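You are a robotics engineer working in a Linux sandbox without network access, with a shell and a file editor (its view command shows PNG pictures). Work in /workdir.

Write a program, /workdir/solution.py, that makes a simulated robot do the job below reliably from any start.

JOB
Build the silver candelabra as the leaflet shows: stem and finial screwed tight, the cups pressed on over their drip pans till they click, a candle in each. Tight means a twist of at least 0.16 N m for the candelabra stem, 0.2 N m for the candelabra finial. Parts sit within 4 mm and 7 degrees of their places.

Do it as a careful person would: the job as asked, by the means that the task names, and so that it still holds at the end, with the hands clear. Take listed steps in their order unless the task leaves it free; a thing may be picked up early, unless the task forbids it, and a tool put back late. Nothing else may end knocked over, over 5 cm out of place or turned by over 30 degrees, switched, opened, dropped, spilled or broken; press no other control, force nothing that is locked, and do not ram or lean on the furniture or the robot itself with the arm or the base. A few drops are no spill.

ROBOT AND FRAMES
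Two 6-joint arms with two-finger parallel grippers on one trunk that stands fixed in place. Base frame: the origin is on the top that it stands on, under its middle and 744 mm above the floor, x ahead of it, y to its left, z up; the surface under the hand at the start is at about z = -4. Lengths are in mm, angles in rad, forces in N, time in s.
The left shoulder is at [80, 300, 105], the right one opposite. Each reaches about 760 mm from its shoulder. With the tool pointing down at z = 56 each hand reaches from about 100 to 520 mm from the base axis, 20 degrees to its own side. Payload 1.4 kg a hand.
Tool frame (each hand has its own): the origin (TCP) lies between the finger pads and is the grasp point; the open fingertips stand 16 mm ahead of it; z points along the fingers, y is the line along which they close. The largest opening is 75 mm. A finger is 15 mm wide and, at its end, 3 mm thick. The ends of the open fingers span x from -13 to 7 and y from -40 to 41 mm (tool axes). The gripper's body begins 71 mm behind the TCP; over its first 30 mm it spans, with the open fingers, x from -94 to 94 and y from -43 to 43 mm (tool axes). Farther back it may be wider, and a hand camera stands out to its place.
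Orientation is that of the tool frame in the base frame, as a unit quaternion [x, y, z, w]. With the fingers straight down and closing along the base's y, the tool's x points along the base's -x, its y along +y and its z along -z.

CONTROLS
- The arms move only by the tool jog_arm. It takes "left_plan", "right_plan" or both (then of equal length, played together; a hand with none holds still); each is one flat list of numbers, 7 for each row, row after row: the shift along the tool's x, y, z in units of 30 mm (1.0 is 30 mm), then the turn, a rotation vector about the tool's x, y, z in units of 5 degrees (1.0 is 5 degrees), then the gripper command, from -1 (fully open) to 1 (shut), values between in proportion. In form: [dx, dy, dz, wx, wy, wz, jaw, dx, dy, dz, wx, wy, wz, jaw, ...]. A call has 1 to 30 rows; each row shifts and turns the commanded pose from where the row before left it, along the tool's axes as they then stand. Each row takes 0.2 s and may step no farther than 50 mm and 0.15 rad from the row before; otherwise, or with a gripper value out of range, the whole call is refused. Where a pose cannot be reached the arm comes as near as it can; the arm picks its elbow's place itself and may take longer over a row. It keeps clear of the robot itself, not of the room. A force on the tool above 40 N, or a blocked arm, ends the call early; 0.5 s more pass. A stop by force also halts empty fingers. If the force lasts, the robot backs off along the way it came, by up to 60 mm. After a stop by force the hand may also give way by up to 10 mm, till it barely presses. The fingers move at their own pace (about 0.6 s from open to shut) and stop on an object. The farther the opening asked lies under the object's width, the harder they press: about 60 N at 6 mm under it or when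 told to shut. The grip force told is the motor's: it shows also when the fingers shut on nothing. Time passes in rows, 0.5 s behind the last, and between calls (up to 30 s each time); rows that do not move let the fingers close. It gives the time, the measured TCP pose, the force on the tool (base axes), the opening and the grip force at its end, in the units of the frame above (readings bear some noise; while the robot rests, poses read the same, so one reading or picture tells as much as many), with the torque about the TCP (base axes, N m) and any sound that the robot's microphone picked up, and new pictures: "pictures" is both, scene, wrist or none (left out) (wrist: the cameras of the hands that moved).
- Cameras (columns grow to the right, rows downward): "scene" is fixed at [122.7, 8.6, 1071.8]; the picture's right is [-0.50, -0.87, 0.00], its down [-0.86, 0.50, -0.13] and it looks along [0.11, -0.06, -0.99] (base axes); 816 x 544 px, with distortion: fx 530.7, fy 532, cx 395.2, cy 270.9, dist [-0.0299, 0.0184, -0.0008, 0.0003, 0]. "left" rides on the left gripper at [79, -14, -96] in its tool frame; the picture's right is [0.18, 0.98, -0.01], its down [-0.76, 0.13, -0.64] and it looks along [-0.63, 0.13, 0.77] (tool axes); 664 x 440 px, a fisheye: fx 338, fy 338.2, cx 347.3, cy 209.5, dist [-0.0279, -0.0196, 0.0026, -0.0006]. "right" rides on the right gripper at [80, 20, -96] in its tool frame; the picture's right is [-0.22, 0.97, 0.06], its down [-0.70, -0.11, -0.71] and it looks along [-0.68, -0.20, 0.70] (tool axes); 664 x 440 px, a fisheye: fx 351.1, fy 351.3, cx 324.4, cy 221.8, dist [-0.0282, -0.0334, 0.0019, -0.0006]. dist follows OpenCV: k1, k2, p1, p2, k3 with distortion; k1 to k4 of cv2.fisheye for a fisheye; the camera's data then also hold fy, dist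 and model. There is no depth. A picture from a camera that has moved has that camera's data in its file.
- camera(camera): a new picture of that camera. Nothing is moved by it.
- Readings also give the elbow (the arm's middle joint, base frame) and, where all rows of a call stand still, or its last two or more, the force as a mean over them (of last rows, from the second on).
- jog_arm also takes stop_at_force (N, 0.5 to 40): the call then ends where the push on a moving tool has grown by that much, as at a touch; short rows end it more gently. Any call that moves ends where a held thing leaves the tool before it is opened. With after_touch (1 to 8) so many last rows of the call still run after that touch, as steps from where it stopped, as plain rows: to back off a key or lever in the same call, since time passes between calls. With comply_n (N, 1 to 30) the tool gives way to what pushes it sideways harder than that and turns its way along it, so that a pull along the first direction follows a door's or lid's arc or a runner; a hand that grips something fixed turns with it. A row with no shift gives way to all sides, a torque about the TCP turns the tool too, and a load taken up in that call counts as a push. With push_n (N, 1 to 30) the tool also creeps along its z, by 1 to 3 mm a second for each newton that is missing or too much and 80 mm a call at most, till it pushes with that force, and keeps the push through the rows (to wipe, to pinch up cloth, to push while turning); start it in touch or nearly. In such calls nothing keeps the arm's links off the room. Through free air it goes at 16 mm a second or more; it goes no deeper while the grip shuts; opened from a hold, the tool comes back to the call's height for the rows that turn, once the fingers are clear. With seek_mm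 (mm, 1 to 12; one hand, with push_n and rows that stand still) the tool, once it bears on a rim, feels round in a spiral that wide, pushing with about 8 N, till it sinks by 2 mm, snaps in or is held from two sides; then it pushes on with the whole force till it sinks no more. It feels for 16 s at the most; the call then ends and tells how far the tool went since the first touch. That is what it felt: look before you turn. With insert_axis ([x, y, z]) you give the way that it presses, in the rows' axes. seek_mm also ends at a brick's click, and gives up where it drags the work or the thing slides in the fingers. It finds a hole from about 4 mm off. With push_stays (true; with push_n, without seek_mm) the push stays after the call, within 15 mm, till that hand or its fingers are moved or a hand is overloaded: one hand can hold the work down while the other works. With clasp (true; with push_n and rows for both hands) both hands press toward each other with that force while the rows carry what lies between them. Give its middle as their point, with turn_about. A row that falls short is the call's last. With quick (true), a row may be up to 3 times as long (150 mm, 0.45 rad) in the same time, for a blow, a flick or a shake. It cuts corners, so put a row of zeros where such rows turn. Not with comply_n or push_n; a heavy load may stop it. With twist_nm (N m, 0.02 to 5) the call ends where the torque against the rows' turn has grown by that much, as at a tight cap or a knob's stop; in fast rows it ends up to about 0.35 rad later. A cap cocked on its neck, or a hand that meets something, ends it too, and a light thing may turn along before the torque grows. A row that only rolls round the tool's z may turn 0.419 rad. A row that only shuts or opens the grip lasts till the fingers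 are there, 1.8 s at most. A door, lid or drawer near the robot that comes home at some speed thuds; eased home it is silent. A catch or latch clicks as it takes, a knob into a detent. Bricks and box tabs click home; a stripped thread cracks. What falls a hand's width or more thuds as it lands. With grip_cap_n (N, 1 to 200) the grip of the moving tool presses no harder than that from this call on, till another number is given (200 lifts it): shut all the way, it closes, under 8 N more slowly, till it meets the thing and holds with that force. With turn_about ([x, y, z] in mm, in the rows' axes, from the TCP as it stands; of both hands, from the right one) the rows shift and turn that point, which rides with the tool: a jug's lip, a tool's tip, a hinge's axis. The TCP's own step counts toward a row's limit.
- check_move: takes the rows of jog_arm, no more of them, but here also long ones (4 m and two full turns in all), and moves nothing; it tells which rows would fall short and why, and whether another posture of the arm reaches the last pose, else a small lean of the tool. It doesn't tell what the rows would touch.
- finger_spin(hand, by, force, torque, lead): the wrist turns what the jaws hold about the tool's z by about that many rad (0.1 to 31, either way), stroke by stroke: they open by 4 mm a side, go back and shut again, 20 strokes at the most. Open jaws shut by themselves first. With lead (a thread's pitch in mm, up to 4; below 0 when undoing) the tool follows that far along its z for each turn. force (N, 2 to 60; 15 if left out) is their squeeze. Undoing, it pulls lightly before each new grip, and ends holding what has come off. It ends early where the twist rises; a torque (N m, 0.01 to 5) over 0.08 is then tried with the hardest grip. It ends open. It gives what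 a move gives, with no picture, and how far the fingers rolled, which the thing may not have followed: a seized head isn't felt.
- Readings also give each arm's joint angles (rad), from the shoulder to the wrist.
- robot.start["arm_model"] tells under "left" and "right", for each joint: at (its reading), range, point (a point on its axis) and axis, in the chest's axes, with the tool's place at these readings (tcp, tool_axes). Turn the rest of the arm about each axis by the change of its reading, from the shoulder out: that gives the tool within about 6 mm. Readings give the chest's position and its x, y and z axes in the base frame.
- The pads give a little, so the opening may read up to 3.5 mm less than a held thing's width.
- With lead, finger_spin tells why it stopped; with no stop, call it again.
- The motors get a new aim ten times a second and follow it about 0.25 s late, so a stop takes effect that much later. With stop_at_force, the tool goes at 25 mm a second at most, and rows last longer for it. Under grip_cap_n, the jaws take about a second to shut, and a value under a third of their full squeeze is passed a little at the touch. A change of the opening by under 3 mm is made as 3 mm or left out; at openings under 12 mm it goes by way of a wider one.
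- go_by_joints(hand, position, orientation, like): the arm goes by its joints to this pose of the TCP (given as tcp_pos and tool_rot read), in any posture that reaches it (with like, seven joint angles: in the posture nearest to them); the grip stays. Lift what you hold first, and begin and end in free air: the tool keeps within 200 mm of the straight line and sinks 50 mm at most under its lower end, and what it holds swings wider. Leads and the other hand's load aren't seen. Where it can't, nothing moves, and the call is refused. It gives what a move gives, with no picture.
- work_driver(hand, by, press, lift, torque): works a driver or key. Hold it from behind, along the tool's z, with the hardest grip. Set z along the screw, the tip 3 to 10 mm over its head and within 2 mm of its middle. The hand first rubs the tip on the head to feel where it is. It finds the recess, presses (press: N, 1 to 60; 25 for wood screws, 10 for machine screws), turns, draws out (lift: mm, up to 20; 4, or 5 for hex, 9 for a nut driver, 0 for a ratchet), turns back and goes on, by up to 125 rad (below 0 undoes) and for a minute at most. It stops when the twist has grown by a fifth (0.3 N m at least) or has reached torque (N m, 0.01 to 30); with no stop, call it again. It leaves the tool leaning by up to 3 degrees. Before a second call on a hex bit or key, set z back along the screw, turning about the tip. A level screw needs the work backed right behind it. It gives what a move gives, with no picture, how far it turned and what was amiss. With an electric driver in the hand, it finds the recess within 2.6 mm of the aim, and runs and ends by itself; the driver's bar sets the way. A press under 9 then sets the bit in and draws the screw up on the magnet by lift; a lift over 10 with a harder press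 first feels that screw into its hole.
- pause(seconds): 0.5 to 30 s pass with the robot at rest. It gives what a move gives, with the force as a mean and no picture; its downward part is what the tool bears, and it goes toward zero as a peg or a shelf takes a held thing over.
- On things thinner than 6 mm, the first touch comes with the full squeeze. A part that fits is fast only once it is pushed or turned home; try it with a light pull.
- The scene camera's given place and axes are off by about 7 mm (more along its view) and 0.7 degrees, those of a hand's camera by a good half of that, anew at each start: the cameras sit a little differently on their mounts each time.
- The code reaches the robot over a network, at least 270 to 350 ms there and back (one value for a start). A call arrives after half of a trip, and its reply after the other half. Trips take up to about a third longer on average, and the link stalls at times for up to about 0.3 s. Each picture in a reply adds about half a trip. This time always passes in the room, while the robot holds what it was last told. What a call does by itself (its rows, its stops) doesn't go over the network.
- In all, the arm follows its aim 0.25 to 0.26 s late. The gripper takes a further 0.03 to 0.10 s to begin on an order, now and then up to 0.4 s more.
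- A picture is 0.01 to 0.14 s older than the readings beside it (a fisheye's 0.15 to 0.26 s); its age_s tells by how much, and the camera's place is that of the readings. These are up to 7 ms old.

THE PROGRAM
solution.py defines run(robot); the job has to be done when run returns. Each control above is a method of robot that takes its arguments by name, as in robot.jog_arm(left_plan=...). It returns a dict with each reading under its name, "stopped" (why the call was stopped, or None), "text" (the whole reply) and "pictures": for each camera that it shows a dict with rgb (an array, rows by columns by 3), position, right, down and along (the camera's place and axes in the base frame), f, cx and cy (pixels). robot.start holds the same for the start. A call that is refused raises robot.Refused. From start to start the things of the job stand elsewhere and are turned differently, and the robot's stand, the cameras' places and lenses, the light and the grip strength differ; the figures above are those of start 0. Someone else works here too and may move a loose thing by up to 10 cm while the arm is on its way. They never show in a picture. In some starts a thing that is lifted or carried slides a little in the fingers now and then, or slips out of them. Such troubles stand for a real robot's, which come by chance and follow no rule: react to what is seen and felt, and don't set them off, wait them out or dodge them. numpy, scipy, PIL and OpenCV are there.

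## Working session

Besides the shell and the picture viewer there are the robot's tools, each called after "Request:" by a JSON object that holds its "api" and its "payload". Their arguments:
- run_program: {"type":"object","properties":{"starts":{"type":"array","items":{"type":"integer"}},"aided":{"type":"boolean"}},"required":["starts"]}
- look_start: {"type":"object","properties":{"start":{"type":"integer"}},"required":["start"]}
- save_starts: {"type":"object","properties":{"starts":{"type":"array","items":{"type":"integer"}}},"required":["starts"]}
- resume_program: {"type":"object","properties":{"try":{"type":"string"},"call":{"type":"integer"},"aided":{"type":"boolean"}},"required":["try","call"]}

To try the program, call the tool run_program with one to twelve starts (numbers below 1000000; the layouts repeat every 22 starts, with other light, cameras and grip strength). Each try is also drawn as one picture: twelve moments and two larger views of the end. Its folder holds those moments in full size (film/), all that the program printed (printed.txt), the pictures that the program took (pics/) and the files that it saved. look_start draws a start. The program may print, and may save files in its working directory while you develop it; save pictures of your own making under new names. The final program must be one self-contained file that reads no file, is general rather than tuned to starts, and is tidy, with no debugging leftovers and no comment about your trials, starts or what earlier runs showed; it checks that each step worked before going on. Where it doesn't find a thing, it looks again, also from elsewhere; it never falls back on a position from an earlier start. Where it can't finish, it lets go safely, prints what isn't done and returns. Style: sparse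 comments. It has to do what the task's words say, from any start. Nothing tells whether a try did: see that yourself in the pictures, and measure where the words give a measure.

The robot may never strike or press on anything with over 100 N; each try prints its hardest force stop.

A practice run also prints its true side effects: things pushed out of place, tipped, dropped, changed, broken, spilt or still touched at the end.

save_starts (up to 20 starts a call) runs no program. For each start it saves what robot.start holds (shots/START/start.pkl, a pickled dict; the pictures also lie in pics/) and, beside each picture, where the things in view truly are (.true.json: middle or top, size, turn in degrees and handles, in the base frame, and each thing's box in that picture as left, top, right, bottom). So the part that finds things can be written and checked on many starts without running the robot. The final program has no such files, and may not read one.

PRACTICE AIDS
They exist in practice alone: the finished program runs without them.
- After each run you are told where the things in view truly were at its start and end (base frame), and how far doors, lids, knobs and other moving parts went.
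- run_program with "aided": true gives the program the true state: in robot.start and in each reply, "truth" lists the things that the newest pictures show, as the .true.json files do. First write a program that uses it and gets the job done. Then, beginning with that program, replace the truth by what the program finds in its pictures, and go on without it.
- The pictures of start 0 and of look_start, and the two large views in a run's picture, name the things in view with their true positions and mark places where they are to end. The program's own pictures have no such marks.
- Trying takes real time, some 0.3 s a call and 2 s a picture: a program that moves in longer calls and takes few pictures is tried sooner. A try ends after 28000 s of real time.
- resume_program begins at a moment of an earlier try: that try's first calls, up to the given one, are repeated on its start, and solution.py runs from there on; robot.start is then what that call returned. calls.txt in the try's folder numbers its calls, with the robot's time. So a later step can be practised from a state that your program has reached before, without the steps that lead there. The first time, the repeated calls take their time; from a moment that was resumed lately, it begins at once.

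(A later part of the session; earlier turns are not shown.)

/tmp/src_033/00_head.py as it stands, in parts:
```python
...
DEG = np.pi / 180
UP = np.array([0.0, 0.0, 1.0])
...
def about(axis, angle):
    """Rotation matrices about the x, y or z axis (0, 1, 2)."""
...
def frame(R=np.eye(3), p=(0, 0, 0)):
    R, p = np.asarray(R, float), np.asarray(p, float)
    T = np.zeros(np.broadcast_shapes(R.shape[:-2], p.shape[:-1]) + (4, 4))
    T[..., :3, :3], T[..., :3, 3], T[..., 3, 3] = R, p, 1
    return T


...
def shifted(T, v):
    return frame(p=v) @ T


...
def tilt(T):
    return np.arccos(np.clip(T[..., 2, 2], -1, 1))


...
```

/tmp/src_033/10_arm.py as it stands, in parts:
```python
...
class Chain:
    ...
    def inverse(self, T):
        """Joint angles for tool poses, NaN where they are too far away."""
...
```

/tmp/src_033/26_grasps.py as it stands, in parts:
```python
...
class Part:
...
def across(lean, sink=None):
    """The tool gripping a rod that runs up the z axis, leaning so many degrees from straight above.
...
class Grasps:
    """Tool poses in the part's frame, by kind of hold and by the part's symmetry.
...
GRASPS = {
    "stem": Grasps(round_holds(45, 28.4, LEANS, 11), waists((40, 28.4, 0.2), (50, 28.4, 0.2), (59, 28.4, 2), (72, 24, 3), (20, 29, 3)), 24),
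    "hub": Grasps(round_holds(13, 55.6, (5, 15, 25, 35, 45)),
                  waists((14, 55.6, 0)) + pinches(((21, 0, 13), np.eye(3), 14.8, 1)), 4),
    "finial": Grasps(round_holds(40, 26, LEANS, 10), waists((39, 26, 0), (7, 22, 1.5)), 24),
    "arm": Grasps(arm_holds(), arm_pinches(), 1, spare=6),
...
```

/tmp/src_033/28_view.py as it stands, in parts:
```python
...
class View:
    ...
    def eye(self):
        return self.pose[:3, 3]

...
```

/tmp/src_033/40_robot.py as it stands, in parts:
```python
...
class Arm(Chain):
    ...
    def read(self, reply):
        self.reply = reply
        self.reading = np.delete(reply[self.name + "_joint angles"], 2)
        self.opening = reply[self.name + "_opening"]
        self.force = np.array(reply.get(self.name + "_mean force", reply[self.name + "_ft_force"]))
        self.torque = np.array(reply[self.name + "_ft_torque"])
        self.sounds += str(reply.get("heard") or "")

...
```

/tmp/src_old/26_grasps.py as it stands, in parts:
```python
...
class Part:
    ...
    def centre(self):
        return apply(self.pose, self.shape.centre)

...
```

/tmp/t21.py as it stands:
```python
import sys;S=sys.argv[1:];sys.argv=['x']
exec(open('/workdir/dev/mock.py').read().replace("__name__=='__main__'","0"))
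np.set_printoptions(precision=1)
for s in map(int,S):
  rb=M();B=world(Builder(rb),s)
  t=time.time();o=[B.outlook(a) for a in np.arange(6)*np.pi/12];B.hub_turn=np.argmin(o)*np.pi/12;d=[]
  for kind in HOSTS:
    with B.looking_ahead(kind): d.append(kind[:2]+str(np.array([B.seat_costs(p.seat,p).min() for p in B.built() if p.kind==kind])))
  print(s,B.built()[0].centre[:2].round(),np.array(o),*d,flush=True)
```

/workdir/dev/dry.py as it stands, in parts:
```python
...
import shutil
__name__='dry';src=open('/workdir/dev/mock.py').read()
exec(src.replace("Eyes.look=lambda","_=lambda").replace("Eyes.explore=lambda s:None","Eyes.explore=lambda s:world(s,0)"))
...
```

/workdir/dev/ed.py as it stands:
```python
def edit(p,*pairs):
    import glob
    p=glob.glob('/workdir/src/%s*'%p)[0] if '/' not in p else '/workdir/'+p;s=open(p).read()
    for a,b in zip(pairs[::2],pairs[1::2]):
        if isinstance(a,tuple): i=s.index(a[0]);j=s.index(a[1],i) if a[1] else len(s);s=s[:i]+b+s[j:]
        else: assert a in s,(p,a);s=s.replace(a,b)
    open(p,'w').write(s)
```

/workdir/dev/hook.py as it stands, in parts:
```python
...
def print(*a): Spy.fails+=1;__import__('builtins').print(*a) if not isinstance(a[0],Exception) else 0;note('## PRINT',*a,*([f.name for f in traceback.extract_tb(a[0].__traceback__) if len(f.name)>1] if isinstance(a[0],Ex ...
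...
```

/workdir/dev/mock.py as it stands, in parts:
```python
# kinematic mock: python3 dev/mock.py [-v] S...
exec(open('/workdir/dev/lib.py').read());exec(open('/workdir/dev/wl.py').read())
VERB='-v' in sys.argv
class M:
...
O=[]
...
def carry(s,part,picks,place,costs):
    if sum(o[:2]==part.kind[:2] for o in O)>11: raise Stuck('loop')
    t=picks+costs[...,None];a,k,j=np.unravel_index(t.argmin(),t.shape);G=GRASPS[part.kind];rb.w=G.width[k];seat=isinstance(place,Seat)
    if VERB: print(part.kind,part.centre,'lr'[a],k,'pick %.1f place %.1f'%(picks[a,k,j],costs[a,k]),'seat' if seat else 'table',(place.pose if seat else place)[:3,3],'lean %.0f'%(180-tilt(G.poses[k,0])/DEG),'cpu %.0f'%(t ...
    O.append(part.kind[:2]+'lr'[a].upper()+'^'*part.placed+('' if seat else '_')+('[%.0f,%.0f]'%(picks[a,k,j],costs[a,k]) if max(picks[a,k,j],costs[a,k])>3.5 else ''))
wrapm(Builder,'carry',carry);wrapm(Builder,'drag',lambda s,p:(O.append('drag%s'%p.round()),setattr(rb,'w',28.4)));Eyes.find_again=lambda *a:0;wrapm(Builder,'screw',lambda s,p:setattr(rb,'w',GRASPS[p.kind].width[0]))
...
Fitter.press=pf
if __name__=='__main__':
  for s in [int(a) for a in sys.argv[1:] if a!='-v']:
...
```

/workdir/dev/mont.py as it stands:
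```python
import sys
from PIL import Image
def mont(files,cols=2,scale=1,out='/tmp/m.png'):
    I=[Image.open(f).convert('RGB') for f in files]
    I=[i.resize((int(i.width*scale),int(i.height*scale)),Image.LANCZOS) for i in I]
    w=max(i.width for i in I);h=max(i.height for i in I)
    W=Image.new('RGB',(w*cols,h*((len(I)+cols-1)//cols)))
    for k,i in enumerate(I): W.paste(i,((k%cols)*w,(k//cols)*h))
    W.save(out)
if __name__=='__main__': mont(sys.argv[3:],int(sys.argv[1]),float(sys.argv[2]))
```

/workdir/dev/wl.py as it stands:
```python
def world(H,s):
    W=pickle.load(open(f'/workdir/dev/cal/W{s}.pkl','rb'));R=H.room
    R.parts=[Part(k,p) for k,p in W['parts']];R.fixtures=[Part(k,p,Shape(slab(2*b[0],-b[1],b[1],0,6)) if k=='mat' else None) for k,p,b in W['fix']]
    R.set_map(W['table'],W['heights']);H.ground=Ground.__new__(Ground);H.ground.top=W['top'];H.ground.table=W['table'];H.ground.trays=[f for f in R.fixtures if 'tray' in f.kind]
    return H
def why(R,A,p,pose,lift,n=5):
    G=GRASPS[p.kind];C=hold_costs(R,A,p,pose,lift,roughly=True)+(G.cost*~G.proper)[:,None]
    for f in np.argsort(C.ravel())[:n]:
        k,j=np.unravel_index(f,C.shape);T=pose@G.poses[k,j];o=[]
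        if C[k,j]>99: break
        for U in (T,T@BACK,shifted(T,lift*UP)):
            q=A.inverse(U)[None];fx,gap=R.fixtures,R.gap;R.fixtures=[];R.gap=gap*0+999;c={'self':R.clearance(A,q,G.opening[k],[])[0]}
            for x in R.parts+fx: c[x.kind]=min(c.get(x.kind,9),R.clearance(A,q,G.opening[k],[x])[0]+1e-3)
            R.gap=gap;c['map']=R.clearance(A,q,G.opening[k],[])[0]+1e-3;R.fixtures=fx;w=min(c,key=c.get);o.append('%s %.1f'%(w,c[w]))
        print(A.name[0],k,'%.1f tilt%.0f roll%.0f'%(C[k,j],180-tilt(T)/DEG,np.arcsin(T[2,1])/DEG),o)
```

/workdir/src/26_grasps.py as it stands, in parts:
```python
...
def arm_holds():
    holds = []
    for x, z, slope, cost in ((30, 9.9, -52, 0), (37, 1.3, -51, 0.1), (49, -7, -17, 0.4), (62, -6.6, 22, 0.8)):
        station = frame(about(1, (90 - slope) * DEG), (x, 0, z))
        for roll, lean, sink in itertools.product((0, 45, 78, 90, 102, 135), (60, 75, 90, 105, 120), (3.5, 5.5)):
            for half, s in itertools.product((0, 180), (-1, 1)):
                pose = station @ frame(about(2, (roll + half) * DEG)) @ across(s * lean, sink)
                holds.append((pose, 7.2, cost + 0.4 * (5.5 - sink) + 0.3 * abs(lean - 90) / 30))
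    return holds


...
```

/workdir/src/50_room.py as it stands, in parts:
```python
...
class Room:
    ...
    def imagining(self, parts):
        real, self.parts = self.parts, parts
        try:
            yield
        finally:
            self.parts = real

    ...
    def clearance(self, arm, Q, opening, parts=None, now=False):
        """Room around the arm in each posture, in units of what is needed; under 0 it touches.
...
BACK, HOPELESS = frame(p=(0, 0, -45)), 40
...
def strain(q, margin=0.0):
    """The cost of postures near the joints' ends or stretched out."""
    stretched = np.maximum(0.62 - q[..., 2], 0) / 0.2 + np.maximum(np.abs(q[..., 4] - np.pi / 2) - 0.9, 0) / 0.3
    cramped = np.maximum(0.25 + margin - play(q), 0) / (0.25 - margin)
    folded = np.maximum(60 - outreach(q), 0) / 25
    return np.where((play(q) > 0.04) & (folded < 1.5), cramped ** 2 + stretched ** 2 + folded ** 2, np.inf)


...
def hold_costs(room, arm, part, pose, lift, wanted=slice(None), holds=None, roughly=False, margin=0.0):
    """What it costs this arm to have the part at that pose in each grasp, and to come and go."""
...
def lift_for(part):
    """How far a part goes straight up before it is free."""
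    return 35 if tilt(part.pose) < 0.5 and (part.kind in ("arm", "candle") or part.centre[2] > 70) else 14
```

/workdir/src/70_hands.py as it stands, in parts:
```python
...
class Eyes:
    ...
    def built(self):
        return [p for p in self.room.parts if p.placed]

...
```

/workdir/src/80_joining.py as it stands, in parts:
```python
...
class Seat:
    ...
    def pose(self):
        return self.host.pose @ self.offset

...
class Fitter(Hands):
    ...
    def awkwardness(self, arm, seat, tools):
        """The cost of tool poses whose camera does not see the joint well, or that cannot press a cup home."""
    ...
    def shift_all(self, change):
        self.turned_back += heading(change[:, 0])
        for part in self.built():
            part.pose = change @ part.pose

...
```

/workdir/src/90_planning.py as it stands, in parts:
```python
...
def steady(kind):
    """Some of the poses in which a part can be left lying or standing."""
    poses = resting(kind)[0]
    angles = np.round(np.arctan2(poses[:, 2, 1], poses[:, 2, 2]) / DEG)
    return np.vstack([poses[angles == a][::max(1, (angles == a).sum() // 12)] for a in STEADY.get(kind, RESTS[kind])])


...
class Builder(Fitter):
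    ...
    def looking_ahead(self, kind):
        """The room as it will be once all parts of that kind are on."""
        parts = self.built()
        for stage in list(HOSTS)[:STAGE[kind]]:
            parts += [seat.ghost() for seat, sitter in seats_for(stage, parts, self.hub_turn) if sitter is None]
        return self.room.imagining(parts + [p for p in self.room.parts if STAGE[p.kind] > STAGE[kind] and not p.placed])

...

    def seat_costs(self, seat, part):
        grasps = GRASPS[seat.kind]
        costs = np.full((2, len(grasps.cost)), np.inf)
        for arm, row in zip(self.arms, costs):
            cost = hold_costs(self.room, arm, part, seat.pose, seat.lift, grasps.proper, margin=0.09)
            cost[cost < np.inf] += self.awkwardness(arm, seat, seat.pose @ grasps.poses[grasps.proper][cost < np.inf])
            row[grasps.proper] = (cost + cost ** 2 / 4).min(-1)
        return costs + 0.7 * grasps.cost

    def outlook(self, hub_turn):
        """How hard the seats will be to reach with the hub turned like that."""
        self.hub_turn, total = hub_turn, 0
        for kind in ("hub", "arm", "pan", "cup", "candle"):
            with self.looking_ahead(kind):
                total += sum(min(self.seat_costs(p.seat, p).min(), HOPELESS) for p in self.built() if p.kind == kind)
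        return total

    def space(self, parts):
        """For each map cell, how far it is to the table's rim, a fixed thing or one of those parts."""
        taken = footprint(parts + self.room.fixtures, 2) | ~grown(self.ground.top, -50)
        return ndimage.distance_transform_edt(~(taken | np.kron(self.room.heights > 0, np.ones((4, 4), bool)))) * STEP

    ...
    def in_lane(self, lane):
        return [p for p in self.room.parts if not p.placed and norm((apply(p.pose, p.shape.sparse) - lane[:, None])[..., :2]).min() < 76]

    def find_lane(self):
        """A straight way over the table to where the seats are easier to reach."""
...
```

```bash
cd /workdir && export OMP_NUM_THREADS=1 && cat >> dev/wl.py <<'EOF'
def why1(R,A,p,pose,lift,k,j):
    G=GRASPS[p.kind];T=pose@G.poses[k,j];o=[]
    for U in (T,T@BACK,shifted(T,lift)):
        q=A.inverse(U)[None];fx,gap,tb=R.fixtures,R.gap,R.table;R.fixtures=[];R.gap=gap*0+999;R.table=-999;c={'self':R.clearance(A,q,G.opening[k],[])[0]};R.table=tb;c['table']=R.clearance(A,q,G.opening[k],[])[0]+1e-4
        for x in [x for x in R.parts if x is not p]+fx: c[x.kind]=min(c.get(x.kind,9),R.clearance(A,q,G.opening[k],[x])[0]+1e-3)
        if U is T: c['itself']=R.clearance(A,q,G.opening[k],[Part(p.kind,pose)])[0]+1e-3
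        R.gap=gap;c['map']=R.clearance(A,q,G.opening[k],[])[0]+1e-3;R.fixtures=fx;w=min(c,key=c.get);o.append('%s %.1f s%.1f'%(w,c[w],strain(q)[0]))
    print('    ',A.name[0],k,'tilt%.0f roll%.0f'%(180-tilt(T)/DEG,np.arcsin(T[2,1])/DEG),o,A.inverse(T))
EOF
python3 - <<'EOF'
exec(open('/workdir/dev/ed.py').read())
edit('dev/mock.py',"    O.append(part.kind[:2]+'lr'","""    if VERB and picks[a,k,j]>3.5: why1(s.room,s.arms[a],part,part.pose,lift_for(part)*UP,k,j)
    if VERB and costs[a,k]>3.5 and part.kind=='arm': why1(s.room,s.arms[a],part,*((place.pose,place.lift) if seat else (place,30*UP)),k,0)
    O.append(part.kind[:2]+'lr'""")
EOF
(timeout 150 python3 dev/mock.py -v 10 16 > /tmp/a.txt 2>&1 & timeout 150 python3 dev/mock.py -v 20 > /tmp/b.txt 2>&1; wait); grep -h "^arm\|^   " /tmp/a.txt /tmp/b.txt | cut -c1-200
```

```text
arm [481.24 191.06  10.92] l 638 pick 0.6 place 1.8 seat [ 245.79 -153.17  134.45] lean 82 cpu 37
arm [117.44 -41.62   2.67] l 169 pick 0.4 place 0.1 table [362.16 -90.44   0.7 ] lean 95 cpu 42
arm [393.  -63.    2.3] r 433 pick 0.5 place 2.3 seat [ 222.21 -136.31  134.31] lean 60 cpu 48
arm [351.62 164.05  13.32] r 233 pick 3.7 place 10.8 seat [ 205.35 -159.89  134.27] lean 40 cpu 53
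     r 233 tilt39 roll-38 ['arm tray 0.7 s0.0', 'arm 7.4 s0.0', 'arm tray 3.1 s0.0'] [ 1.24  0.85  1.21  0.59  2.07 -1.05]
     r 233 tilt39 roll26 ['self 1.3 s0.0', 'self 2.2 s0.6', 'self 3.3 s0.1'] [ 0.3  -0.61  2.21  1.21  0.95 -0.3 ]
arm [142.76 139.9    8.77] l 929 pick 5.1 place 3.4 table [ 51.75 143.6   29.37] lean 43 cpu 57
     l 929 tilt35 roll-33 ['table 0.5 s0.1', 'self 0.8 s0.0', 'self 1.6 s0.0'] [ 1.17 -0.9   2.9   0.57  1.81  1.55]
arm [ 82.   106.88   2.5 ] r 67 pick 13.8 place 2.3 seat [ 228.93 -176.75  134.41] lean 51 cpu 60
     r 67 tilt39 roll39 ['table -0.7 s0.0', 'arm 4.2 s0.0', 'arm 3.8 s0.0'] [1.22 0.65 1.58 0.77 0.9  0.34]
arm [ 159.67 -184.26    2.8 ] l 674 pick 0.5 place 2.0 seat [ 388.04 -335.44  133.3 ] lean 71 cpu 32
arm [ 540.17 -641.97   16.03] r 429 pick 1.6 place 0.4 seat [ 366.21 -339.32  135.79] lean 71 cpu 96
arm [ 548.  -276.     2.7] r 4407 pick 31.3 place 13.2 table [ 191.37 -608.15   84.65] lean 117 cpu 102
     r 4407 tilt60 roll49 ['table -2.0 s0.1', 'map 4.1 s0.1', 'map 1.0 s0.1'] [-0.17  0.85  1.36  0.5   0.59  0.01]
     r 4407 tilt63 roll-59 ['itself -0.4 s0.0', 'table 6.4 s0.0', 'table 7.6 s0.0'] [-0.83  0.17  2.71 -0.75  2.07 -1.02]
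arm [ 675.  -641.     9.7] r 1048 pick 8.5 place 1.0 table [ 248.28 -457.62   64.84] lean 108 cpu 114
     r 1048 tilt48 roll48 ['arm tray 0.2 s0.0', 'arm tray 6.4 s0.0', 'arm tray 3.8 s0.0'] [-0.58  0.94  1.2   0.17  1.5   1.54]
arm [ 208.18 -460.      4.41] r 592 pick 0.8 place 7.0 seat [ 382.13 -363.55  135.94] lean 71 cpu 120
     r 592 tilt71 roll69 ['itself 2.5 s1.3', 'foot 9.0 s1.4', 'foot 9.0 s1.3'] [-0.68  0.49  1.66  1.01  0.33  0.14]
arm [ 201.5  -594.69    4.41] r 111 pick 0.2 place 2.9 seat [ 357.91 -379.48  135.93] lean 71 cpu 125
arm [558.07 -35.74   6.41] r 1205 pick 3.0 place 1.3 table [ 52.83 -76.86  66.91] lean 135 cpu 129
arm [  65.32 -118.51    4.41] l 803 pick 3.6 place 3.7 seat [ 341.98 -355.25  135.78] lean 69 cpu 132
     l 803 tilt27 roll3 ['self 0.3 s0.0', 'self 2.9 s0.2', 'self 0.6 s0.0'] [ 1.44  0.73  1.26  1.21  1.11 -1.8 ]
     l 803 tilt70 roll-65 ['itself 0.9 s0.0', 'arm 6.2 s0.0', 'arm 4.2 s0.0'] [ 1.12  0.79  1.36 -0.21  1.37  1.74]
```

```bash
cd /workdir && export OMP_NUM_THREADS=1 && python3 - <<'EOF'
exec(open('/workdir/dev/ed.py').read())
edit('90',"total += sum(min(self.seat_costs(p.seat, p).min(), HOPELESS) for p in self.built() if p.kind == kind)",
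'''unhandy = (GRASPS[kind].poses[:, 0, 1, 1] / 0.25) ** 2 * (kind == "arm")
                total += sum(min((self.seat_costs(p.seat, p) + unhandy).min(), HOPELESS) for p in self.built() if p.kind == kind)''')
EOF
sed -i 's/np.arange(6)\*np.pi\/12/np.arange(9)*np.pi\/18/; s/np.argmin(o)\*np.pi\/12/np.argmin(o)*np.pi\/18/; s/B.seat_costs(p.seat,p).min()/(B.seat_costs(p.seat,p)+(GRASPS[kind].poses[:,0,1,1]\/.25)**2*(kind=="arm")).min()/; s/for kind in HOSTS:/for kind in ("arm","pan"):/' /tmp/t21.py
(python3 /tmp/t21.py 0 1 2 3 4 5 6 7 8 9 10 > /tmp/a.txt 2>&1 & python3 /tmp/t21.py 11 12 13 14 15 16 17 18 19 20 21 > /tmp/b.txt 2>&1; wait); cat /tmp/a.txt /tmp/b.txt; python3 dev/mont.py 2 1 shots/20/pics/000_scene.png shots/1/pics/000_scene.png
```

```text
0 [422. -32.] [23.9 24.9 28.6 28.7 24.1 26.  31.8 27.7 24.1] ar[6.5 3.8 2.4 5.3] pa[0.3 0.2 0.2 0.2]
1 [ 426. -405.] [46.2 46.5 33.3 35.1 35.5 52.3 44.6 43.6 41.8] ar[7.3 8.2 6.3 5.9] pa[0.2 0.1 0.1 0.2]
2 [ 340. -130.] [28.5 26.5 29.3 29.5 36.2 34.9 29.1 27.9 26.3] ar[3.1 2.3 8.6 6. ] pa[0.2 0.2 0.2 0.2]
3 [267.   3.] [33.3 37.4 39.  39.2 39.1 39.1 38.8 39.3 38. ] ar[6.  6.8 8.2 6.7] pa[0.2 0.2 0.2 0.2]
4 [333. -76.] [29.5 30.2 33.  32.6 38.6 38.3 33.1 26.6 27.8] ar[5.1 2.6 7.7 5.7] pa[0.2 0.1 0.2 0.2]
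5 [ 156. -104.] [62.  47.8 44.8 49.1 49.8 47.8 50.2 59.2 59.6] ar[8.7 8.2 9.9 9.9] pa[0.2 0.2 1.2 0.3]
6 [ 404. -270.] [42.2 24.2 31.1 33.7 22.3 27.3 27.3 43.2 42.8] ar[3.  4.1 3.2 6.5] pa[0.2 0.1 0.2 0.2]
7 [ 314. -164.] [27.8 28.8 28.8 35.9 36.9 31.9 29.4 26.9 27.5] ar[3.8 2.3 8.6 6.2] pa[0.1 0.2 0.2 0.1]
8 [ 343. -134.] [27.7 25.9 28.8 30.  38.3 34.1 28.2 27.4 27.1] ar[5.5 4.  2.3 8.6] pa[0.2 0.1 0.2 0.1]
9 [ 221. -342.] [208.9 211.2 206.1 238.9 176.  174.7 175.4 177.6 267.8] ar[ 4.1  2.2 12.3 23.2] pa[0.2 inf 2.2 0.2]
10 [ 226. -157.] [42.2 43.4 42.3 43.6 56.1 51.5 40.9 49.7 47.3] ar[ 4.1  2.4 18.2  6.9] pa[0.1 0.2 3.4 0.2]
11 [ 368. -104.] [24.9 28.2 26.7 29.1 29.9 33.3 34.9 26.9 26.5] ar[6.2 3.  2.3 7.6] pa[0.2 0.2 0.2 0.2]
12 [ 368. -253.] [28.1 24.  33.7 34.4 29.5 27.4 28.5 31.2 42.9] ar[5.  2.7 2.2 8.6] pa[0.2 0.1 0.3 0.1]
13 [ 392. -296.] [42.1 26.9 34.5 31.6 24.3 27.7 28.2 42.8 42.7] ar[3.  4.1 4.6 7. ] pa[0.2 0.2 0.2 0.2]
14 [366.  72.] [24.6 24.8 26.5 34.7 37.2 31.1 32.1 28.7 27.8] ar[6.3 6.5 3.4 2.8] pa[0.2 0.1 0.2 0.2]
15 [ 374. -193.] [25.4 24.  24.8 30.6 33.5 28.  30.2 28.7 27.1] ar[4.7 2.9 2.2 8.6] pa[0.2 0.1 0.2 0.1]
16 [ 369. -343.] [50.  51.9 33.6 31.1 28.  29.5 42.6 42.6 42.4] ar[3.  2.9 8.6 7.6] pa[0.1 0.2 0.2 0.1]
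17 [ 318. -297.] [34.7 42.4 38.  33.7 28.5 35.5 43.9 43.6 44.4] ar[3.  2.5 8.6 7.5] pa[0.2 0.3 0.3 0.2]
18 [ 271. -205.] [31.5 30.  40.4 49.  44.5 45.2 32.1 29.3 30.8] ar[3.1 2.2 8.9 6.8] pa[0.2 0.3 0.5 0.2]
19 [ 349. -204.] [25.4 23.8 29.9 33.5 30.2 29.  29.7 28.1 29. ] ar[4.2 3.3 2.3 8.6] pa[0.2 0.1 0.3 0.1]
20 [ 247. -391.] [157.6 127.5 111.8  99.   59.5  88.1 130.9 185.8 185.4] ar[ 6.9  2.2  8.6 23.2] pa[0.2 9.3 0.3 0.2]
21 [ 383. -223.] [34.4 27.1 27.  35.  33.3 26.6 28.7 29.2 43.4] ar[3.3 3.  7.7 6.6] pa[0.2 0.2 0.2 0.2]
```

View /tmp/m.png

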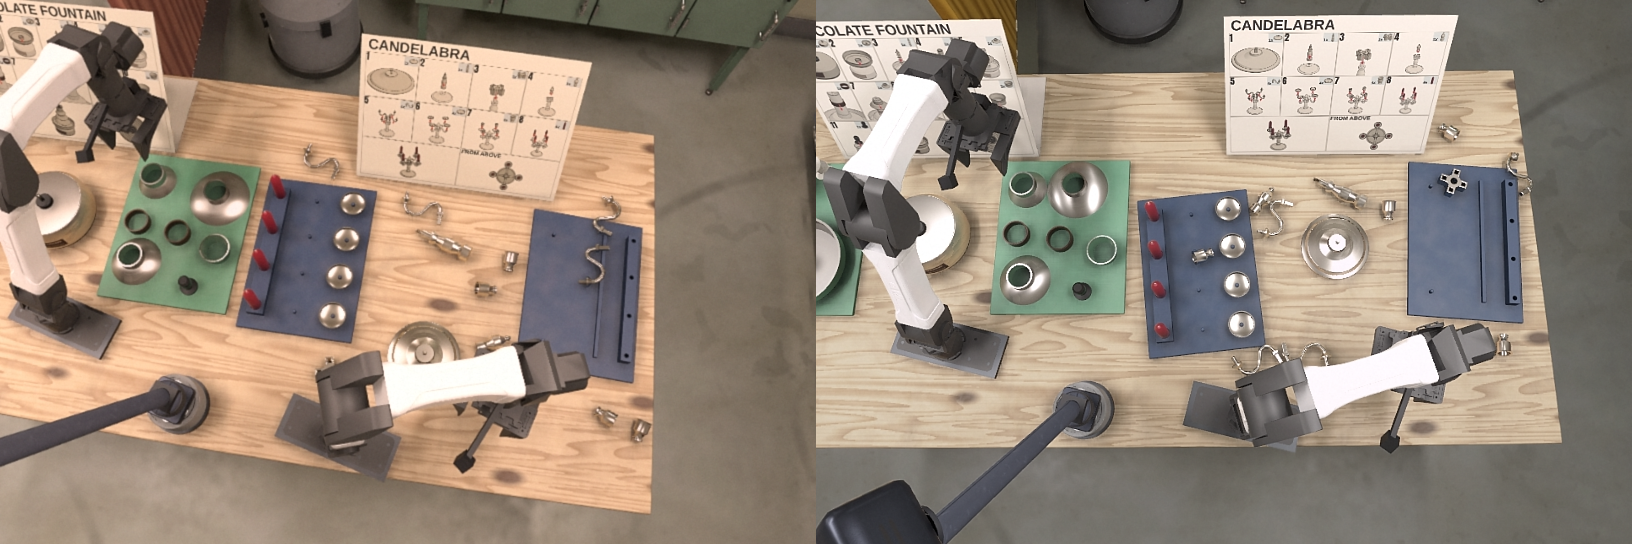

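```bash
cd /workdir && export OMP_NUM_THREADS=1 && cat > /tmp/t23.py <<'EOF'
import sys;S=sys.argv[1:];sys.argv=['x']
exec(open('/workdir/dev/mock.py').read().replace("__name__=='__main__'","0"))
np.set_printoptions(precision=1)
ST=((30, 9.9, -52, 0), (37, 1.3, -51, 0), (49, -7, -17, 0), (62, -6.6, 22, 0),(71,-.3,56,0),(75,32,90,0),(16.5,21.8,-10,0),(7,19.7,38,0))
holds=[];I=[]
for n,(x, z, slope, cost) in enumerate(ST):
    station = frame(about(1, (90 - slope) * DEG), (x, 0, z))
    for roll, lean, sink in itertools.product((78, 90, 102), (50,60, 75, 90, 105, 120,130), (4.5,)):
        for half, s in itertools.product((0, 180), (-1, 1)):
            holds.append((station @ frame(about(2, (roll + half) * DEG)) @ across(s * lean, sink), 7.2, 0));I.append((n,roll,lean))
GRASPS['arm']=G=Grasps(holds,[],1,spare=6);I=np.array(I)
for s in map(int,S):
  rb=M();B=world(Builder(rb),s)
  with B.room.imagining([]):
    fx=B.room.fixtures;B.room.fixtures=[];p=Part('arm',np.eye(4))
    pick=np.min([hold_costs(B.room,B.arms[1],p,shifted(r,[330,-150,B.room.table]),14*UP)[:,0] for r in steady('arm')],0);B.room.fixtures=fx
  for turn in (0,30,60):
    B.hub_turn=turn*DEG
    with B.looking_ahead('arm'):
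      C=np.array([(B.seat_costs(p.seat,p)+pick).min(0) for p in B.built() if p.kind=='arm'])
    print(s,turn,*[np.minimum(C[:,I[:,0]==n].min(1),99).round().astype(int) for n in range(len(ST))],flush=True)
EOF
(python3 /tmp/t23.py 0 2 3 5 6 > /tmp/a.txt 2>&1 & python3 /tmp/t23.py 1 10 16 17 18 > /tmp/b.txt 2>&1; wait); cat /tmp/a.txt /tmp/b.txt; cat dev/st.py; grep -h "# carry arm.*seat\|# seated arm\|## PRINT" runs/032_start{22,28,30,33,36}/log.txt | cut -c1-130
```

```text
0 0 [11 12 25 10] [ 6  5 26  5] [70 16  3 26] [99  7 11  7] [16  8  7  6] [19 11 14 11] [22 22 13 20] [62 42 39 44]
0 30 [32 25 25 31] [36 30 25 38] [8 6 2 9] [29  9 17 33] [19  4  9 16] [17 11 11 19] [14 18 13 13] [45 39 39 44]
0 60 [32 25 25 31] [32 30 25 71] [10  5  7  8] [32 15  9 42] [21  6  4 23] [17 11 11 19] [14 16 19 13] [45 39 39 45]
2 0 [22 11 25 25] [11  5 25 68] [10 15  2 99] [38  7 12 15] [16  4  6  7] [16 12 11 16] [14 22 13 24] [47 42 39 44]
2 30 [32 25 25 31] [31 65 24 80] [ 9 17  2 16] [26 22 29 40] [20 13  9 68] [17 16 11 25] [14 24 15 18] [45 39 39 44]
2 60 [32 25 25 11] [15 33 38  5] [15  2 69 16] [ 9 10 10 80] [25  5  4 20] [17 19 11 14] [17 13 19 19] [45 39 40 47]
3 0 [11 25 25 25] [ 5 75 66 75] [15 99 99 99] [81  8 16  8] [33  8 65  7] [12 44 16 44] [19 40 36 37] [47 45 39 44]
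3 30 [32 25 25 31] [35 65 15 80] [10 99 12 99] [38 99 16 11] [31 17  6 73] [14 13 15 27] [15 99 21 19] [45 99 40 44]
3 60 [32 25 25 31] [81 65 66 37] [99 14 99  9] [12 15 99 36] [77  6 17 28] [26 14 12 14] [21 21 99 13] [45 40 99 44]
5 0 [14 99 29 99] [ 7 99 99 99] [ 9 99 99 99] [38 99 99 99] [25 99 99 99] [16 99 44 99] [14 99 99 99] [45 99 55 99]
5 30 [55 26 99 99] [69 73 99 48] [15 10 99 90] [19 15 99 99] [37  6 99 99] [17 22 99 17] [25 16 99 99] [45 74 99 99]
5 60 [99 15 99 11] [99  8 99  6] [99 99 99 17] [10 51 99 99] [99 29 99 23] [26 14 99 15] [39 43 99 22] [99 46 99 62]
6 0 [41 25 28 31] [35 29 21 80] [67 15  2 19] [99  7 12 39] [16  4  6 61] [22 14 11 24] [21 22 13 20] [99 39 39 44]
6 30 [32 25 25 15] [28 65 21  7] [ 9  5 11 12] [25 17 10 73] [16 13  4 31] [17 19 11 21] [14 18 14 16] [55 39 46 46]
6 60 [11 29 32 13] [ 5 22 66  7] [15  2 99 82] [ 8 10 14 99] [16  5  5 99] [12 18 11 15] [17 13 25 99] [42 39 44 99]
1 0 [99 25 28 31] [69 65 21 80] [99 18  2  8] [99  9 11 43] [99 26  5 24] [29 15 16 19] [99 24 14 13] [99 39 67 44]
1 30 [12 26 32 12] [ 6 71 86  6] [99 99 99 20] [61 14  9 99] [56  8  6 63] [14 22 25 21] [33 46 42 25] [55 39 44 64]
1 60 [25 99 31 99] [31 99 80 69] [15  2 48 99] [ 9 10 44 99] [15  6 60 99] [11 20 25 24] [18 24 19 99] [39 74 44 99]
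10 0 [32 99 25 99] [36 99 67 99] [ 9 99 99 99] [32 75 20 99] [21 99 23 99] [11 44 11 63] [14 99 15 99] [45 80 39 99]
10 30 [32 13 25 99] [36  7 67 99] [10  9 99 99] [34 15 99 99] [25  6 16 99] [17 33 18 52] [14 17 99 99] [45 74 99 94]
10 60 [41 26 25 12] [38 30 76  6] [18  3 99 19] [ 7 10 99 99] [25  8 99 17] [18 16 99 17] [22 13 99 24] [45 39 99 64]
16 0 [99 25 28 31] [76 66 21 80] [99 15 26 12] [99  7 14 51] [16  8  5 39] [99 21 11 26] [99 22 19 16] [99 39 40 44]
16 30 [13 25 38 12] [ 6 70 51  6] [10  3 65 21] [25 15 10 99] [16 18  4 15] [17 29 11 15] [14 18 22 26] [55 39 45 60]
16 60 [13 28 31 89] [ 6 21 81 68] [15  2 99 84] [ 8 10 99 99] [17  8 79 99] [13 15 34 11] [19 13 27 99] [42 49 44 99]
17 0 [33 25 28 31] [30 71 21 84] [ 8 16 31 19] [33  9 29 85] [16 31  5 99] [17 22 11 35] [14 22 20 21] [56 40 39 45]
17 30 [32 26 25 13] [28 58 75  7] [10  3 99 20] [25 14 99 99] [16 11  7 14] [17 44 12 19] [14 15 20 27] [45 40 47 65]
17 60 [12 28 32 92] [ 6 21 88 68] [15  2 99 90] [ 7 11 99 99] [13 10 99 99] [17 13 51 12] [22 13 99 99] [45 39 44 99]
18 0 [32 25 25 99] [32 37 22 99] [ 8 58  2 99] [27 55 16 99] [16 51  9 99] [17 31 11 51] [14 55 13 99] [45 66 39 45]
18 30 [32 25 25 13] [29 74 66  8] [10  4 99 22] [26 15 99 99] [18  6  7 99] [17 36 11 17] [14 16 24 27] [45 74 47 56]
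18 60 [32 28 99 11] [29 22 99  6] [15  2 99 69] [ 7 10 99 99] [25  8 99 16] [17 16 99 17] [21 13 99 22] [45 39 96 99]
# tries per insertion
import sys,glob,collections
for d in sorted(glob.glob('/workdir/runs/%s*'%sys.argv[1])):
    o=[];n=0
    for l in open(d+'/log.txt'):
        w=l.split()
        if '# carry' in l: k=w[4];n=0;at=w[0]
        elif w[2:3]==['start']: n+=1
        elif n and ('# seated' in l or 'PRINT' in l): o.append(k[:2]+('%d@%s'%(n,at) if n>1 else '')+'!'*('PRINT' in l));n=0
    print(d.split('start')[1],*o)
537 t1192 ## PRINT the finial is not tight build screw
575 t1268 # carry arm [220. 199.  16.] l 354 1.6 4.3 seat [437. -40. 139.] lean 74
609 t1352 # seated arm [-0.4 -0.4  0.6] 1.9 False
609 t1352 # carry arm [309. 127.  12.] l 385 0.6 1.0 seat [430. -12. 139.] lean 78
622 t1396 ## PRINT the arm is gone build install carry insert reach move follow send send check_hold
651 t1467 # carry arm [298. 265.  20.] l 657 1.6 0.9 seat [429. -14. 139.] lean 79
684 t1548 # seated arm [-0.8 -0.   1.3] 2.5 False
711 t1629 # carry arm [142.  15.   8.] r 189 0.2 0.1 seat [401. -21. 139.] lean 71
760 t1736 # seated arm [-0.5 -0.6  0.1] 1.1 False
760 t1736 # carry arm [360. 118.  12.] l 119 1.9 2.6 seat [408. -49. 139.] lean 60
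848 t1932 ## PRINT the arm does not go in build install carry insert
874 t1988 # carry arm [124.  87.   8.] l 91 0.9 4.1 seat [406. -49. 140.] lean 95
911 t2066 # seated arm [-0.6 -0.6  0.6] 2.8 False
1118 t2492 ## PRINT the cup has not clicked build press
1150 t2560 ## PRINT the cup has not clicked build press
1184 t2630 ## PRINT the cup has not clicked build press
1253 t2782 ## PRINT the cup has not clicked build press
278 t712 ## PRINT the finial is gone build install carry set_down put_down
433 t1112 # carry arm [137.  74.   8.] l 189 0.1 0.1 seat [ 419. -262.  134.] lean 71
473 t1199 # seated arm [-1.  -0.3  0. ] 1.9 False
473 t1199 # carry arm [ 454. -244.  143.] r 744 1.3 8.5 seat [ 410. -290.  134.] lean 37
479 t1222 ## PRINT the arm is gone build install carry pick
495 t1263 # carry arm [ 454. -243.  144.] r 744 2.6 8.6 seat [ 410. -289.  135.] lean 37
500 t1286 ## PRINT the arm is gone build install carry pick
514 t1318 # carry arm [ 454. -244.  144.] r 744 3.9 8.7 seat [ 409. -290.  135.] lean 37
517 t1333 ## PRINT the arm is gone build install carry pick
531 t1365 # carry arm [ 454. -244.  144.] r 744 5.2 8.6 seat [ 409. -290.  135.] lean 37
534 t1380 ## PRINT the arm is gone build install carry pick
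546 t1407 # carry arm [ 454. -245.  144.] r 744 6.5 8.7 seat [ 409. -290.  135.] lean 37
551 t1431 ## PRINT the arm is gone build install carry pick
567 t1472 # carry arm [ 454. -245.  144.] r 744 7.8 8.6 seat [ 410. -291.  135.] lean 37
572 t1495 ## PRINT the arm is gone build install carry pick
201 t515 ## PRINT the hub is gone build install carry pick
414 t1050 # carry arm [252. -62.   3.] r 185 0.6 0.7 seat [ 334. -116.  135.] lean 71
449 t1137 # seated arm [-1.   0.3  0.8] 2.4 False
449 t1137 # carry arm [298. 156.  18.] r 115 1.3 1.6 seat [ 353. -152.  135.] lean 60
488 t1231 # seated arm [-0.3 -0.   0.7] 1.7 False
488 t1231 # carry arm [315. -81. 144.] l 63 1.5 0.9 seat [ 326. -144.  135.] lean 64
525 t1318 # seated arm [-0.6  0.2  0.2] 2.8 False
525 t1318 # carry arm [520. 129.   9.] l 910 1.1 0.7 seat [ 362. -125.  134.] lean 85
559 t1398 # seated arm [-0.5  0.6  0.9] 1.8 False
559 t1398 # carry arm [ 397. -105.  144.] l 229 0.0 0.1 seat [ 334. -116.  135.] lean 51
599 t1486 # seated arm [-0.1  1.2  1. ] 2.0 False
599 t1486 # carry arm [162. 119.  10.] l 658 1.1 1.8 seat [ 362. -125.  134.] lean 79
636 t1574 # seated arm [-0.4 -0.5  1.4] 1.8 False
794 t1918 ## PRINT the pan is gone build install carry insert check_seat
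1041 t2507 ## PRINT the pan is gone build install carry insert check_seat
1068 t2577 ## PRINT Stopped, as no hand can move the pan. Not done: 4 candle, 1 pan, 4 cup.
377 t971 # carry arm [181. -73.   8.] r 189 0.3 0.1 seat [353. -91. 139.] lean 71
426 t1080 # seated arm [ 0.2 -0.4  1. ] 2.1 False
426 t1080 # carry arm [327. -59. 148.] l 71 0.0 0.1 seat [ 351. -119.  139.] lean 51
466 t1161 # seated arm [-0.8 -0.3  0.9] 2.1 False
466 t1161 # carry arm [552. 163.  11.] l 358 0.6 7.4 seat [ 380. -121.  138.] lean 74
502 t1246 # seated arm [-0.2 -0.5  1. ] 2.3 False
502 t1246 # carry arm [204. 198.  13.] l 429 0.3 0.3 seat [382. -92. 138.] lean 71
533 t1320 # seated arm [-0.6 -0.1  0.2] 0.9 False
554 t1368 # carry arm [185. -36.   8.] r 197 1.0 2.6 seat [353. -91. 139.] lean 60
646 t1553 ## PRINT the arm does not go in build install carry insert
670 t1610 # carry arm [186. -36.   8.] r 189 1.2 8.2 seat [347. -86. 139.] lean 71
724 t1729 # seated arm [ 0.2 -0.9 -0.4] 1.5 False
925 t2152 ## PRINT the pan is gone build install carry insert check_seat
952 t2212 ## PRINT Stopped, as no hand can move the pan. Not done: 4 candle, 1 pan, 4 cup.
199 t493 ## PRINT the hub is gone build install carry pick
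445 t1088 # carry arm [134.  75.   9.] r 181 0.0 0.0 seat [355.  85. 137.] lean 83
481 t1174 # seated arm [ 0.4  0.2 -0.4] 1.7 False
481 t1174 # carry arm [326. 115. 146.] r 229 0.0 0.1 seat [354.  56. 137.] lean 51
514 t1253 # seated arm [-0.4 -0.2  1. ] 1.9 False
514 t1253 # carry arm [400. 351.  14.] l 189 0.5 0.1 seat [384.  85. 137.] lean 71
549 t1336 # seated arm [-0.5 -0.3  0.1] 2.6 False
549 t1336 # carry arm [325.  28. 147.] r 63 1.2 0.9 seat [383.  56. 137.] lean 64
585 t1414 # seated arm [-0.7  0.   1.4] 2.5 False
606 t1466 # carry arm [136.  74.   7.] r 189 0.2 0.1 seat [355.  85. 137.] lean 71
639 t1544 # seated arm [-0.6 -0.6  1.2] 2.1 False
668 t1613 # carry arm [132.  79.   6.] r 881 1.4 4.2 seat [354.  56. 137.] lean 69
697 t1680 ## PRINT the arm is gone build install carry insert sink follow send send check_hold
728 t1752 # carry arm [241.  28.   6.] l 568 2.3 4.5 seat [352.  59. 138.] lean 83
764 t1838 # seated arm [-0.4 -0.1 -0.1] 1.4 False
972 t2263 ## PRINT the left arm stopped: stopped in row 5 (left hand): the force on the tool passed its limit at 40 N (the reading
1005 t2335 ## PRINT the left arm stopped: stopped in row 5 (left hand): the force on the tool passed its limit at 40 N (the readin
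1037 t2402 ## PRINT the left arm stopped: stopped in row 3 (left hand): the force on the tool passed its limit at 40 N (the readin
1068 t2470 ## PRINT the left arm stopped: stopped in row 5 (left hand): the force on the tool passed its limit at 40 N (the readin
1097 t2533 ## PRINT the left arm stopped: stopped in row 5 (left hand): the force on the tool passed its limit at 40 N (the readin
```

```bash
cd /workdir && export OMP_NUM_THREADS=1 && cat > /tmp/e5.py <<'EOF'
exec(open('/workdir/dev/ed.py').read())
edit('26',"(62, -6.6, 22, 0.8)):","(62, -6.6, 22, 0.8), (71, -0.3, 56, 1.2)):")
edit('90',("    def seat_costs(self, seat, part):","    def space("),'''    def seat_costs(self, seat, part, wanted=True):
        grasps = GRASPS[seat.kind]
        costs, wanted = np.full((2, len(grasps.cost)), np.inf), grasps.proper & wanted
        for arm, row in zip(self.arms, costs):
            cost = hold_costs(self.room, arm, part, seat.pose, seat.lift, wanted, margin=0.09)
            cost[cost < np.inf] += self.awkwardness(arm, seat, seat.pose @ grasps.poses[wanted][cost < np.inf])
            row[wanted] = (cost + cost ** 2 / 4).min(-1)
        return costs + 0.7 * grasps.cost

    def outlook(self, hub_turn):
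        """How hard the seats will be to reach with the hub turned like that."""
        @functools.cache
        def arm_cost(k, *beside):
            with self.room.imagining([p for p in self.room.parts if p not in arms] + [arms[j] for j in beside]):
                return min(self.seat_costs(arms[k].seat, arms[k], abs(GRASPS["arm"].poses[:, 0, 1, 1]) < 0.1).min(), HOPELESS)

        self.hub_turn = hub_turn
        with self.looking_ahead("arm"):
            arms = [p for p in self.built() if p.kind == "arm"]
            total = min(sum(arm_cost(k, *sorted(j for j in order[:n] if (j - k) % 2)) for n, k in enumerate(order))
                        for order in itertools.permutations(range(4)))
        for kind in ("hub", "pan", "cup", "candle"):
            with self.looking_ahead(kind):
                total += sum(min(self.seat_costs(p.seat, p).min(), HOPELESS) for p in self.built() if p.kind == kind)
        return total

''')
EOF
python3 /tmp/e5.py; cat > /tmp/t24.py <<'EOF'
import sys;S=sys.argv[1:];sys.argv=['x']
exec(open('/workdir/dev/mock.py').read().replace("__name__=='__main__'","0"))
np.set_printoptions(precision=0)
for s in map(int,S):
  rb=M();B=world(Builder(rb),s)
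  t=time.time();o=np.array([B.outlook(a) for a in np.arange(9)*np.pi/18]);t=time.time()-t;x=[]
  if o.min()>13:
    t1=time.time();home=B.built()[0].centre;L=B.find_lane();n=len(B.in_lane(L));B.shift_all(frame(p=L[-1]-home));x=['->',L[-1][:2],n,'%.0fs'%(time.time()-t1),np.array([B.outlook(a) for a in np.arange(9)*np.pi/18])];B.shift_all(frame(p=home-L[-1]))
  print(s,B.built()[0].centre[:2].round(),o,'%.0fs'%t,*x,flush=True)
EOF
(python3 /tmp/t24.py 0 1 2 3 4 5 6 7 8 9 10 > /tmp/a.txt 2>&1 & python3 /tmp/t24.py 11 12 13 14 15 16 17 18 19 20 21 > /tmp/b.txt 2>&1; wait); cat /tmp/a.txt /tmp/b.txt; sed -n 177,195p src/56_ground.py
```

```text
0 [422. -32.] [10. 10. 13. 12. 13. 13. 12. 12.  9.] 14s
1 [ 426. -405.] [17. 15. 16. 55. 18. 16. 13. 19. 21.] 9s -> [ 461. -345.] 1 50s [20. 15. 12. 16. 34. 15. 13. 14. 20.]
2 [ 340. -130.] [12. 15. 16. 26. 17. 12. 12. 13. 11.] 15s
3 [267.   3.] [18. 71. 21. 16. 16. 17. 17. 23. 71.] 16s -> [383. -28.] 0 82s [10. 11. 13. 15. 21. 13. 13. 12. 10.]
4 [333. -76.] [11. 13. 16. 24. 23. 14. 13. 12. 12.] 14s
5 [ 156. -104.] [ 92. 103.  63.  61.  62.  63.  62.  91.  91.] 9s -> [ 276. -104.] 0 72s [35. 30. 28. 23. 13. 13. 13. 14. 13.]
6 [ 404. -270.] [15. 15. 18. 14. 12. 10.  9. 10. 15.] 13s
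7 [ 314. -164.] [23. 24. 27. 24. 15. 12. 13. 13. 16.] 14s
8 [ 343. -134.] [12. 15. 17. 23. 15. 12. 12. 12. 11.] 14s
9 [ 221. -342.] [213. 251. 221. 254. 192. 181. 179. 178. 250.] 5s -> [ 341. -342.] 1 52s [23. 30. 53. 13. 25. 24. 22. 21. 17.]
10 [ 226. -157.] [80. 75. 33. 19. 24. 27. 36. 55. 89.] 8s -> [ 342. -126.] 0 65s [11. 14. 16. 26. 19. 13. 11. 12. 11.]
11 [ 368. -104.] [10. 12. 13. 15. 24. 16. 12. 11. 11.] 14s
12 [ 368. -253.] [12. 16. 25. 25. 16. 13. 11. 11. 12.] 12s
13 [ 392. -296.] [15. 15. 19. 15. 13. 10.  9. 10. 15.] 11s
14 [366.  72.] [10. 10. 11. 12. 16. 23. 16. 14. 13.] 16s
15 [ 374. -193.] [11. 14. 18. 25. 17. 12. 11. 10. 10.] 13s
16 [ 369. -343.] [16. 25. 17. 21. 12. 10. 13. 16. 17.] 10s
17 [ 318. -297.] [27. 35. 57. 18. 27. 51. 48. 51. 51.] 10s -> [ 422. -237.] 0 59s [14. 14. 14. 13. 13. 11.  9.  9. 10.]
18 [ 271. -205.] [56. 65. 67. 22. 18. 17. 53. 53. 53.] 10s -> [ 341. -205.] 0 71s [15. 17. 26. 23. 17. 12. 11. 12. 20.]
19 [ 349. -204.] [14. 16. 26. 23. 17. 11. 11. 11. 15.] 13s
20 [ 247. -391.] [178. 143. 140. 102.  68. 135. 161. 232. 181.] 7s -> [ 402. -301.] 1 58s [15. 15. 18. 15. 14. 10.  9. 10. 15.]
21 [ 383. -223.] [11. 15. 17. 23. 15. 12. 11. 10. 10.] 13s
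    def covered(self, parts, size):
        """Where unknown things of at least that size hide the table."""
        holes = self.top & ~grown(grown(self.wood, 8), -8) & ~footprint(self.fixtures + parts, 12)
        return grown(grown(holes, -size // 2), int(0.7 * size)) & holes

    def heights(self, parts):
        """How high the things may be that are no business of the robot's: those on the mats, and the leaflets."""
        thin = int(Room.CELL / STEP)
        on_mats = self.on_mats & ~footprint(parts, 8)
        inside = ndimage.distance_transform_edt(grown(grown(ndimage.binary_fill_holes(on_mats), -6), 6)) * STEP
        large = self.covered(parts, 100)
        rows = np.arange(len(large))[:, None]
        depth = (rows - np.maximum.accumulate(np.where(large, 0, rows))) * STEP
        leaning = np.where(table_grid(STEP, 0)[..., 0] > 380, np.minimum(15 + 2.5 * depth, 270), 110)
        heights = np.maximum(large * leaning, (inside > 0) * np.minimum(35 + 3 * inside, 85))
        return heights.reshape(Room.SIZE[0], thin, -1, thin).max((1, 3))


def best_views(views, point, count):
```

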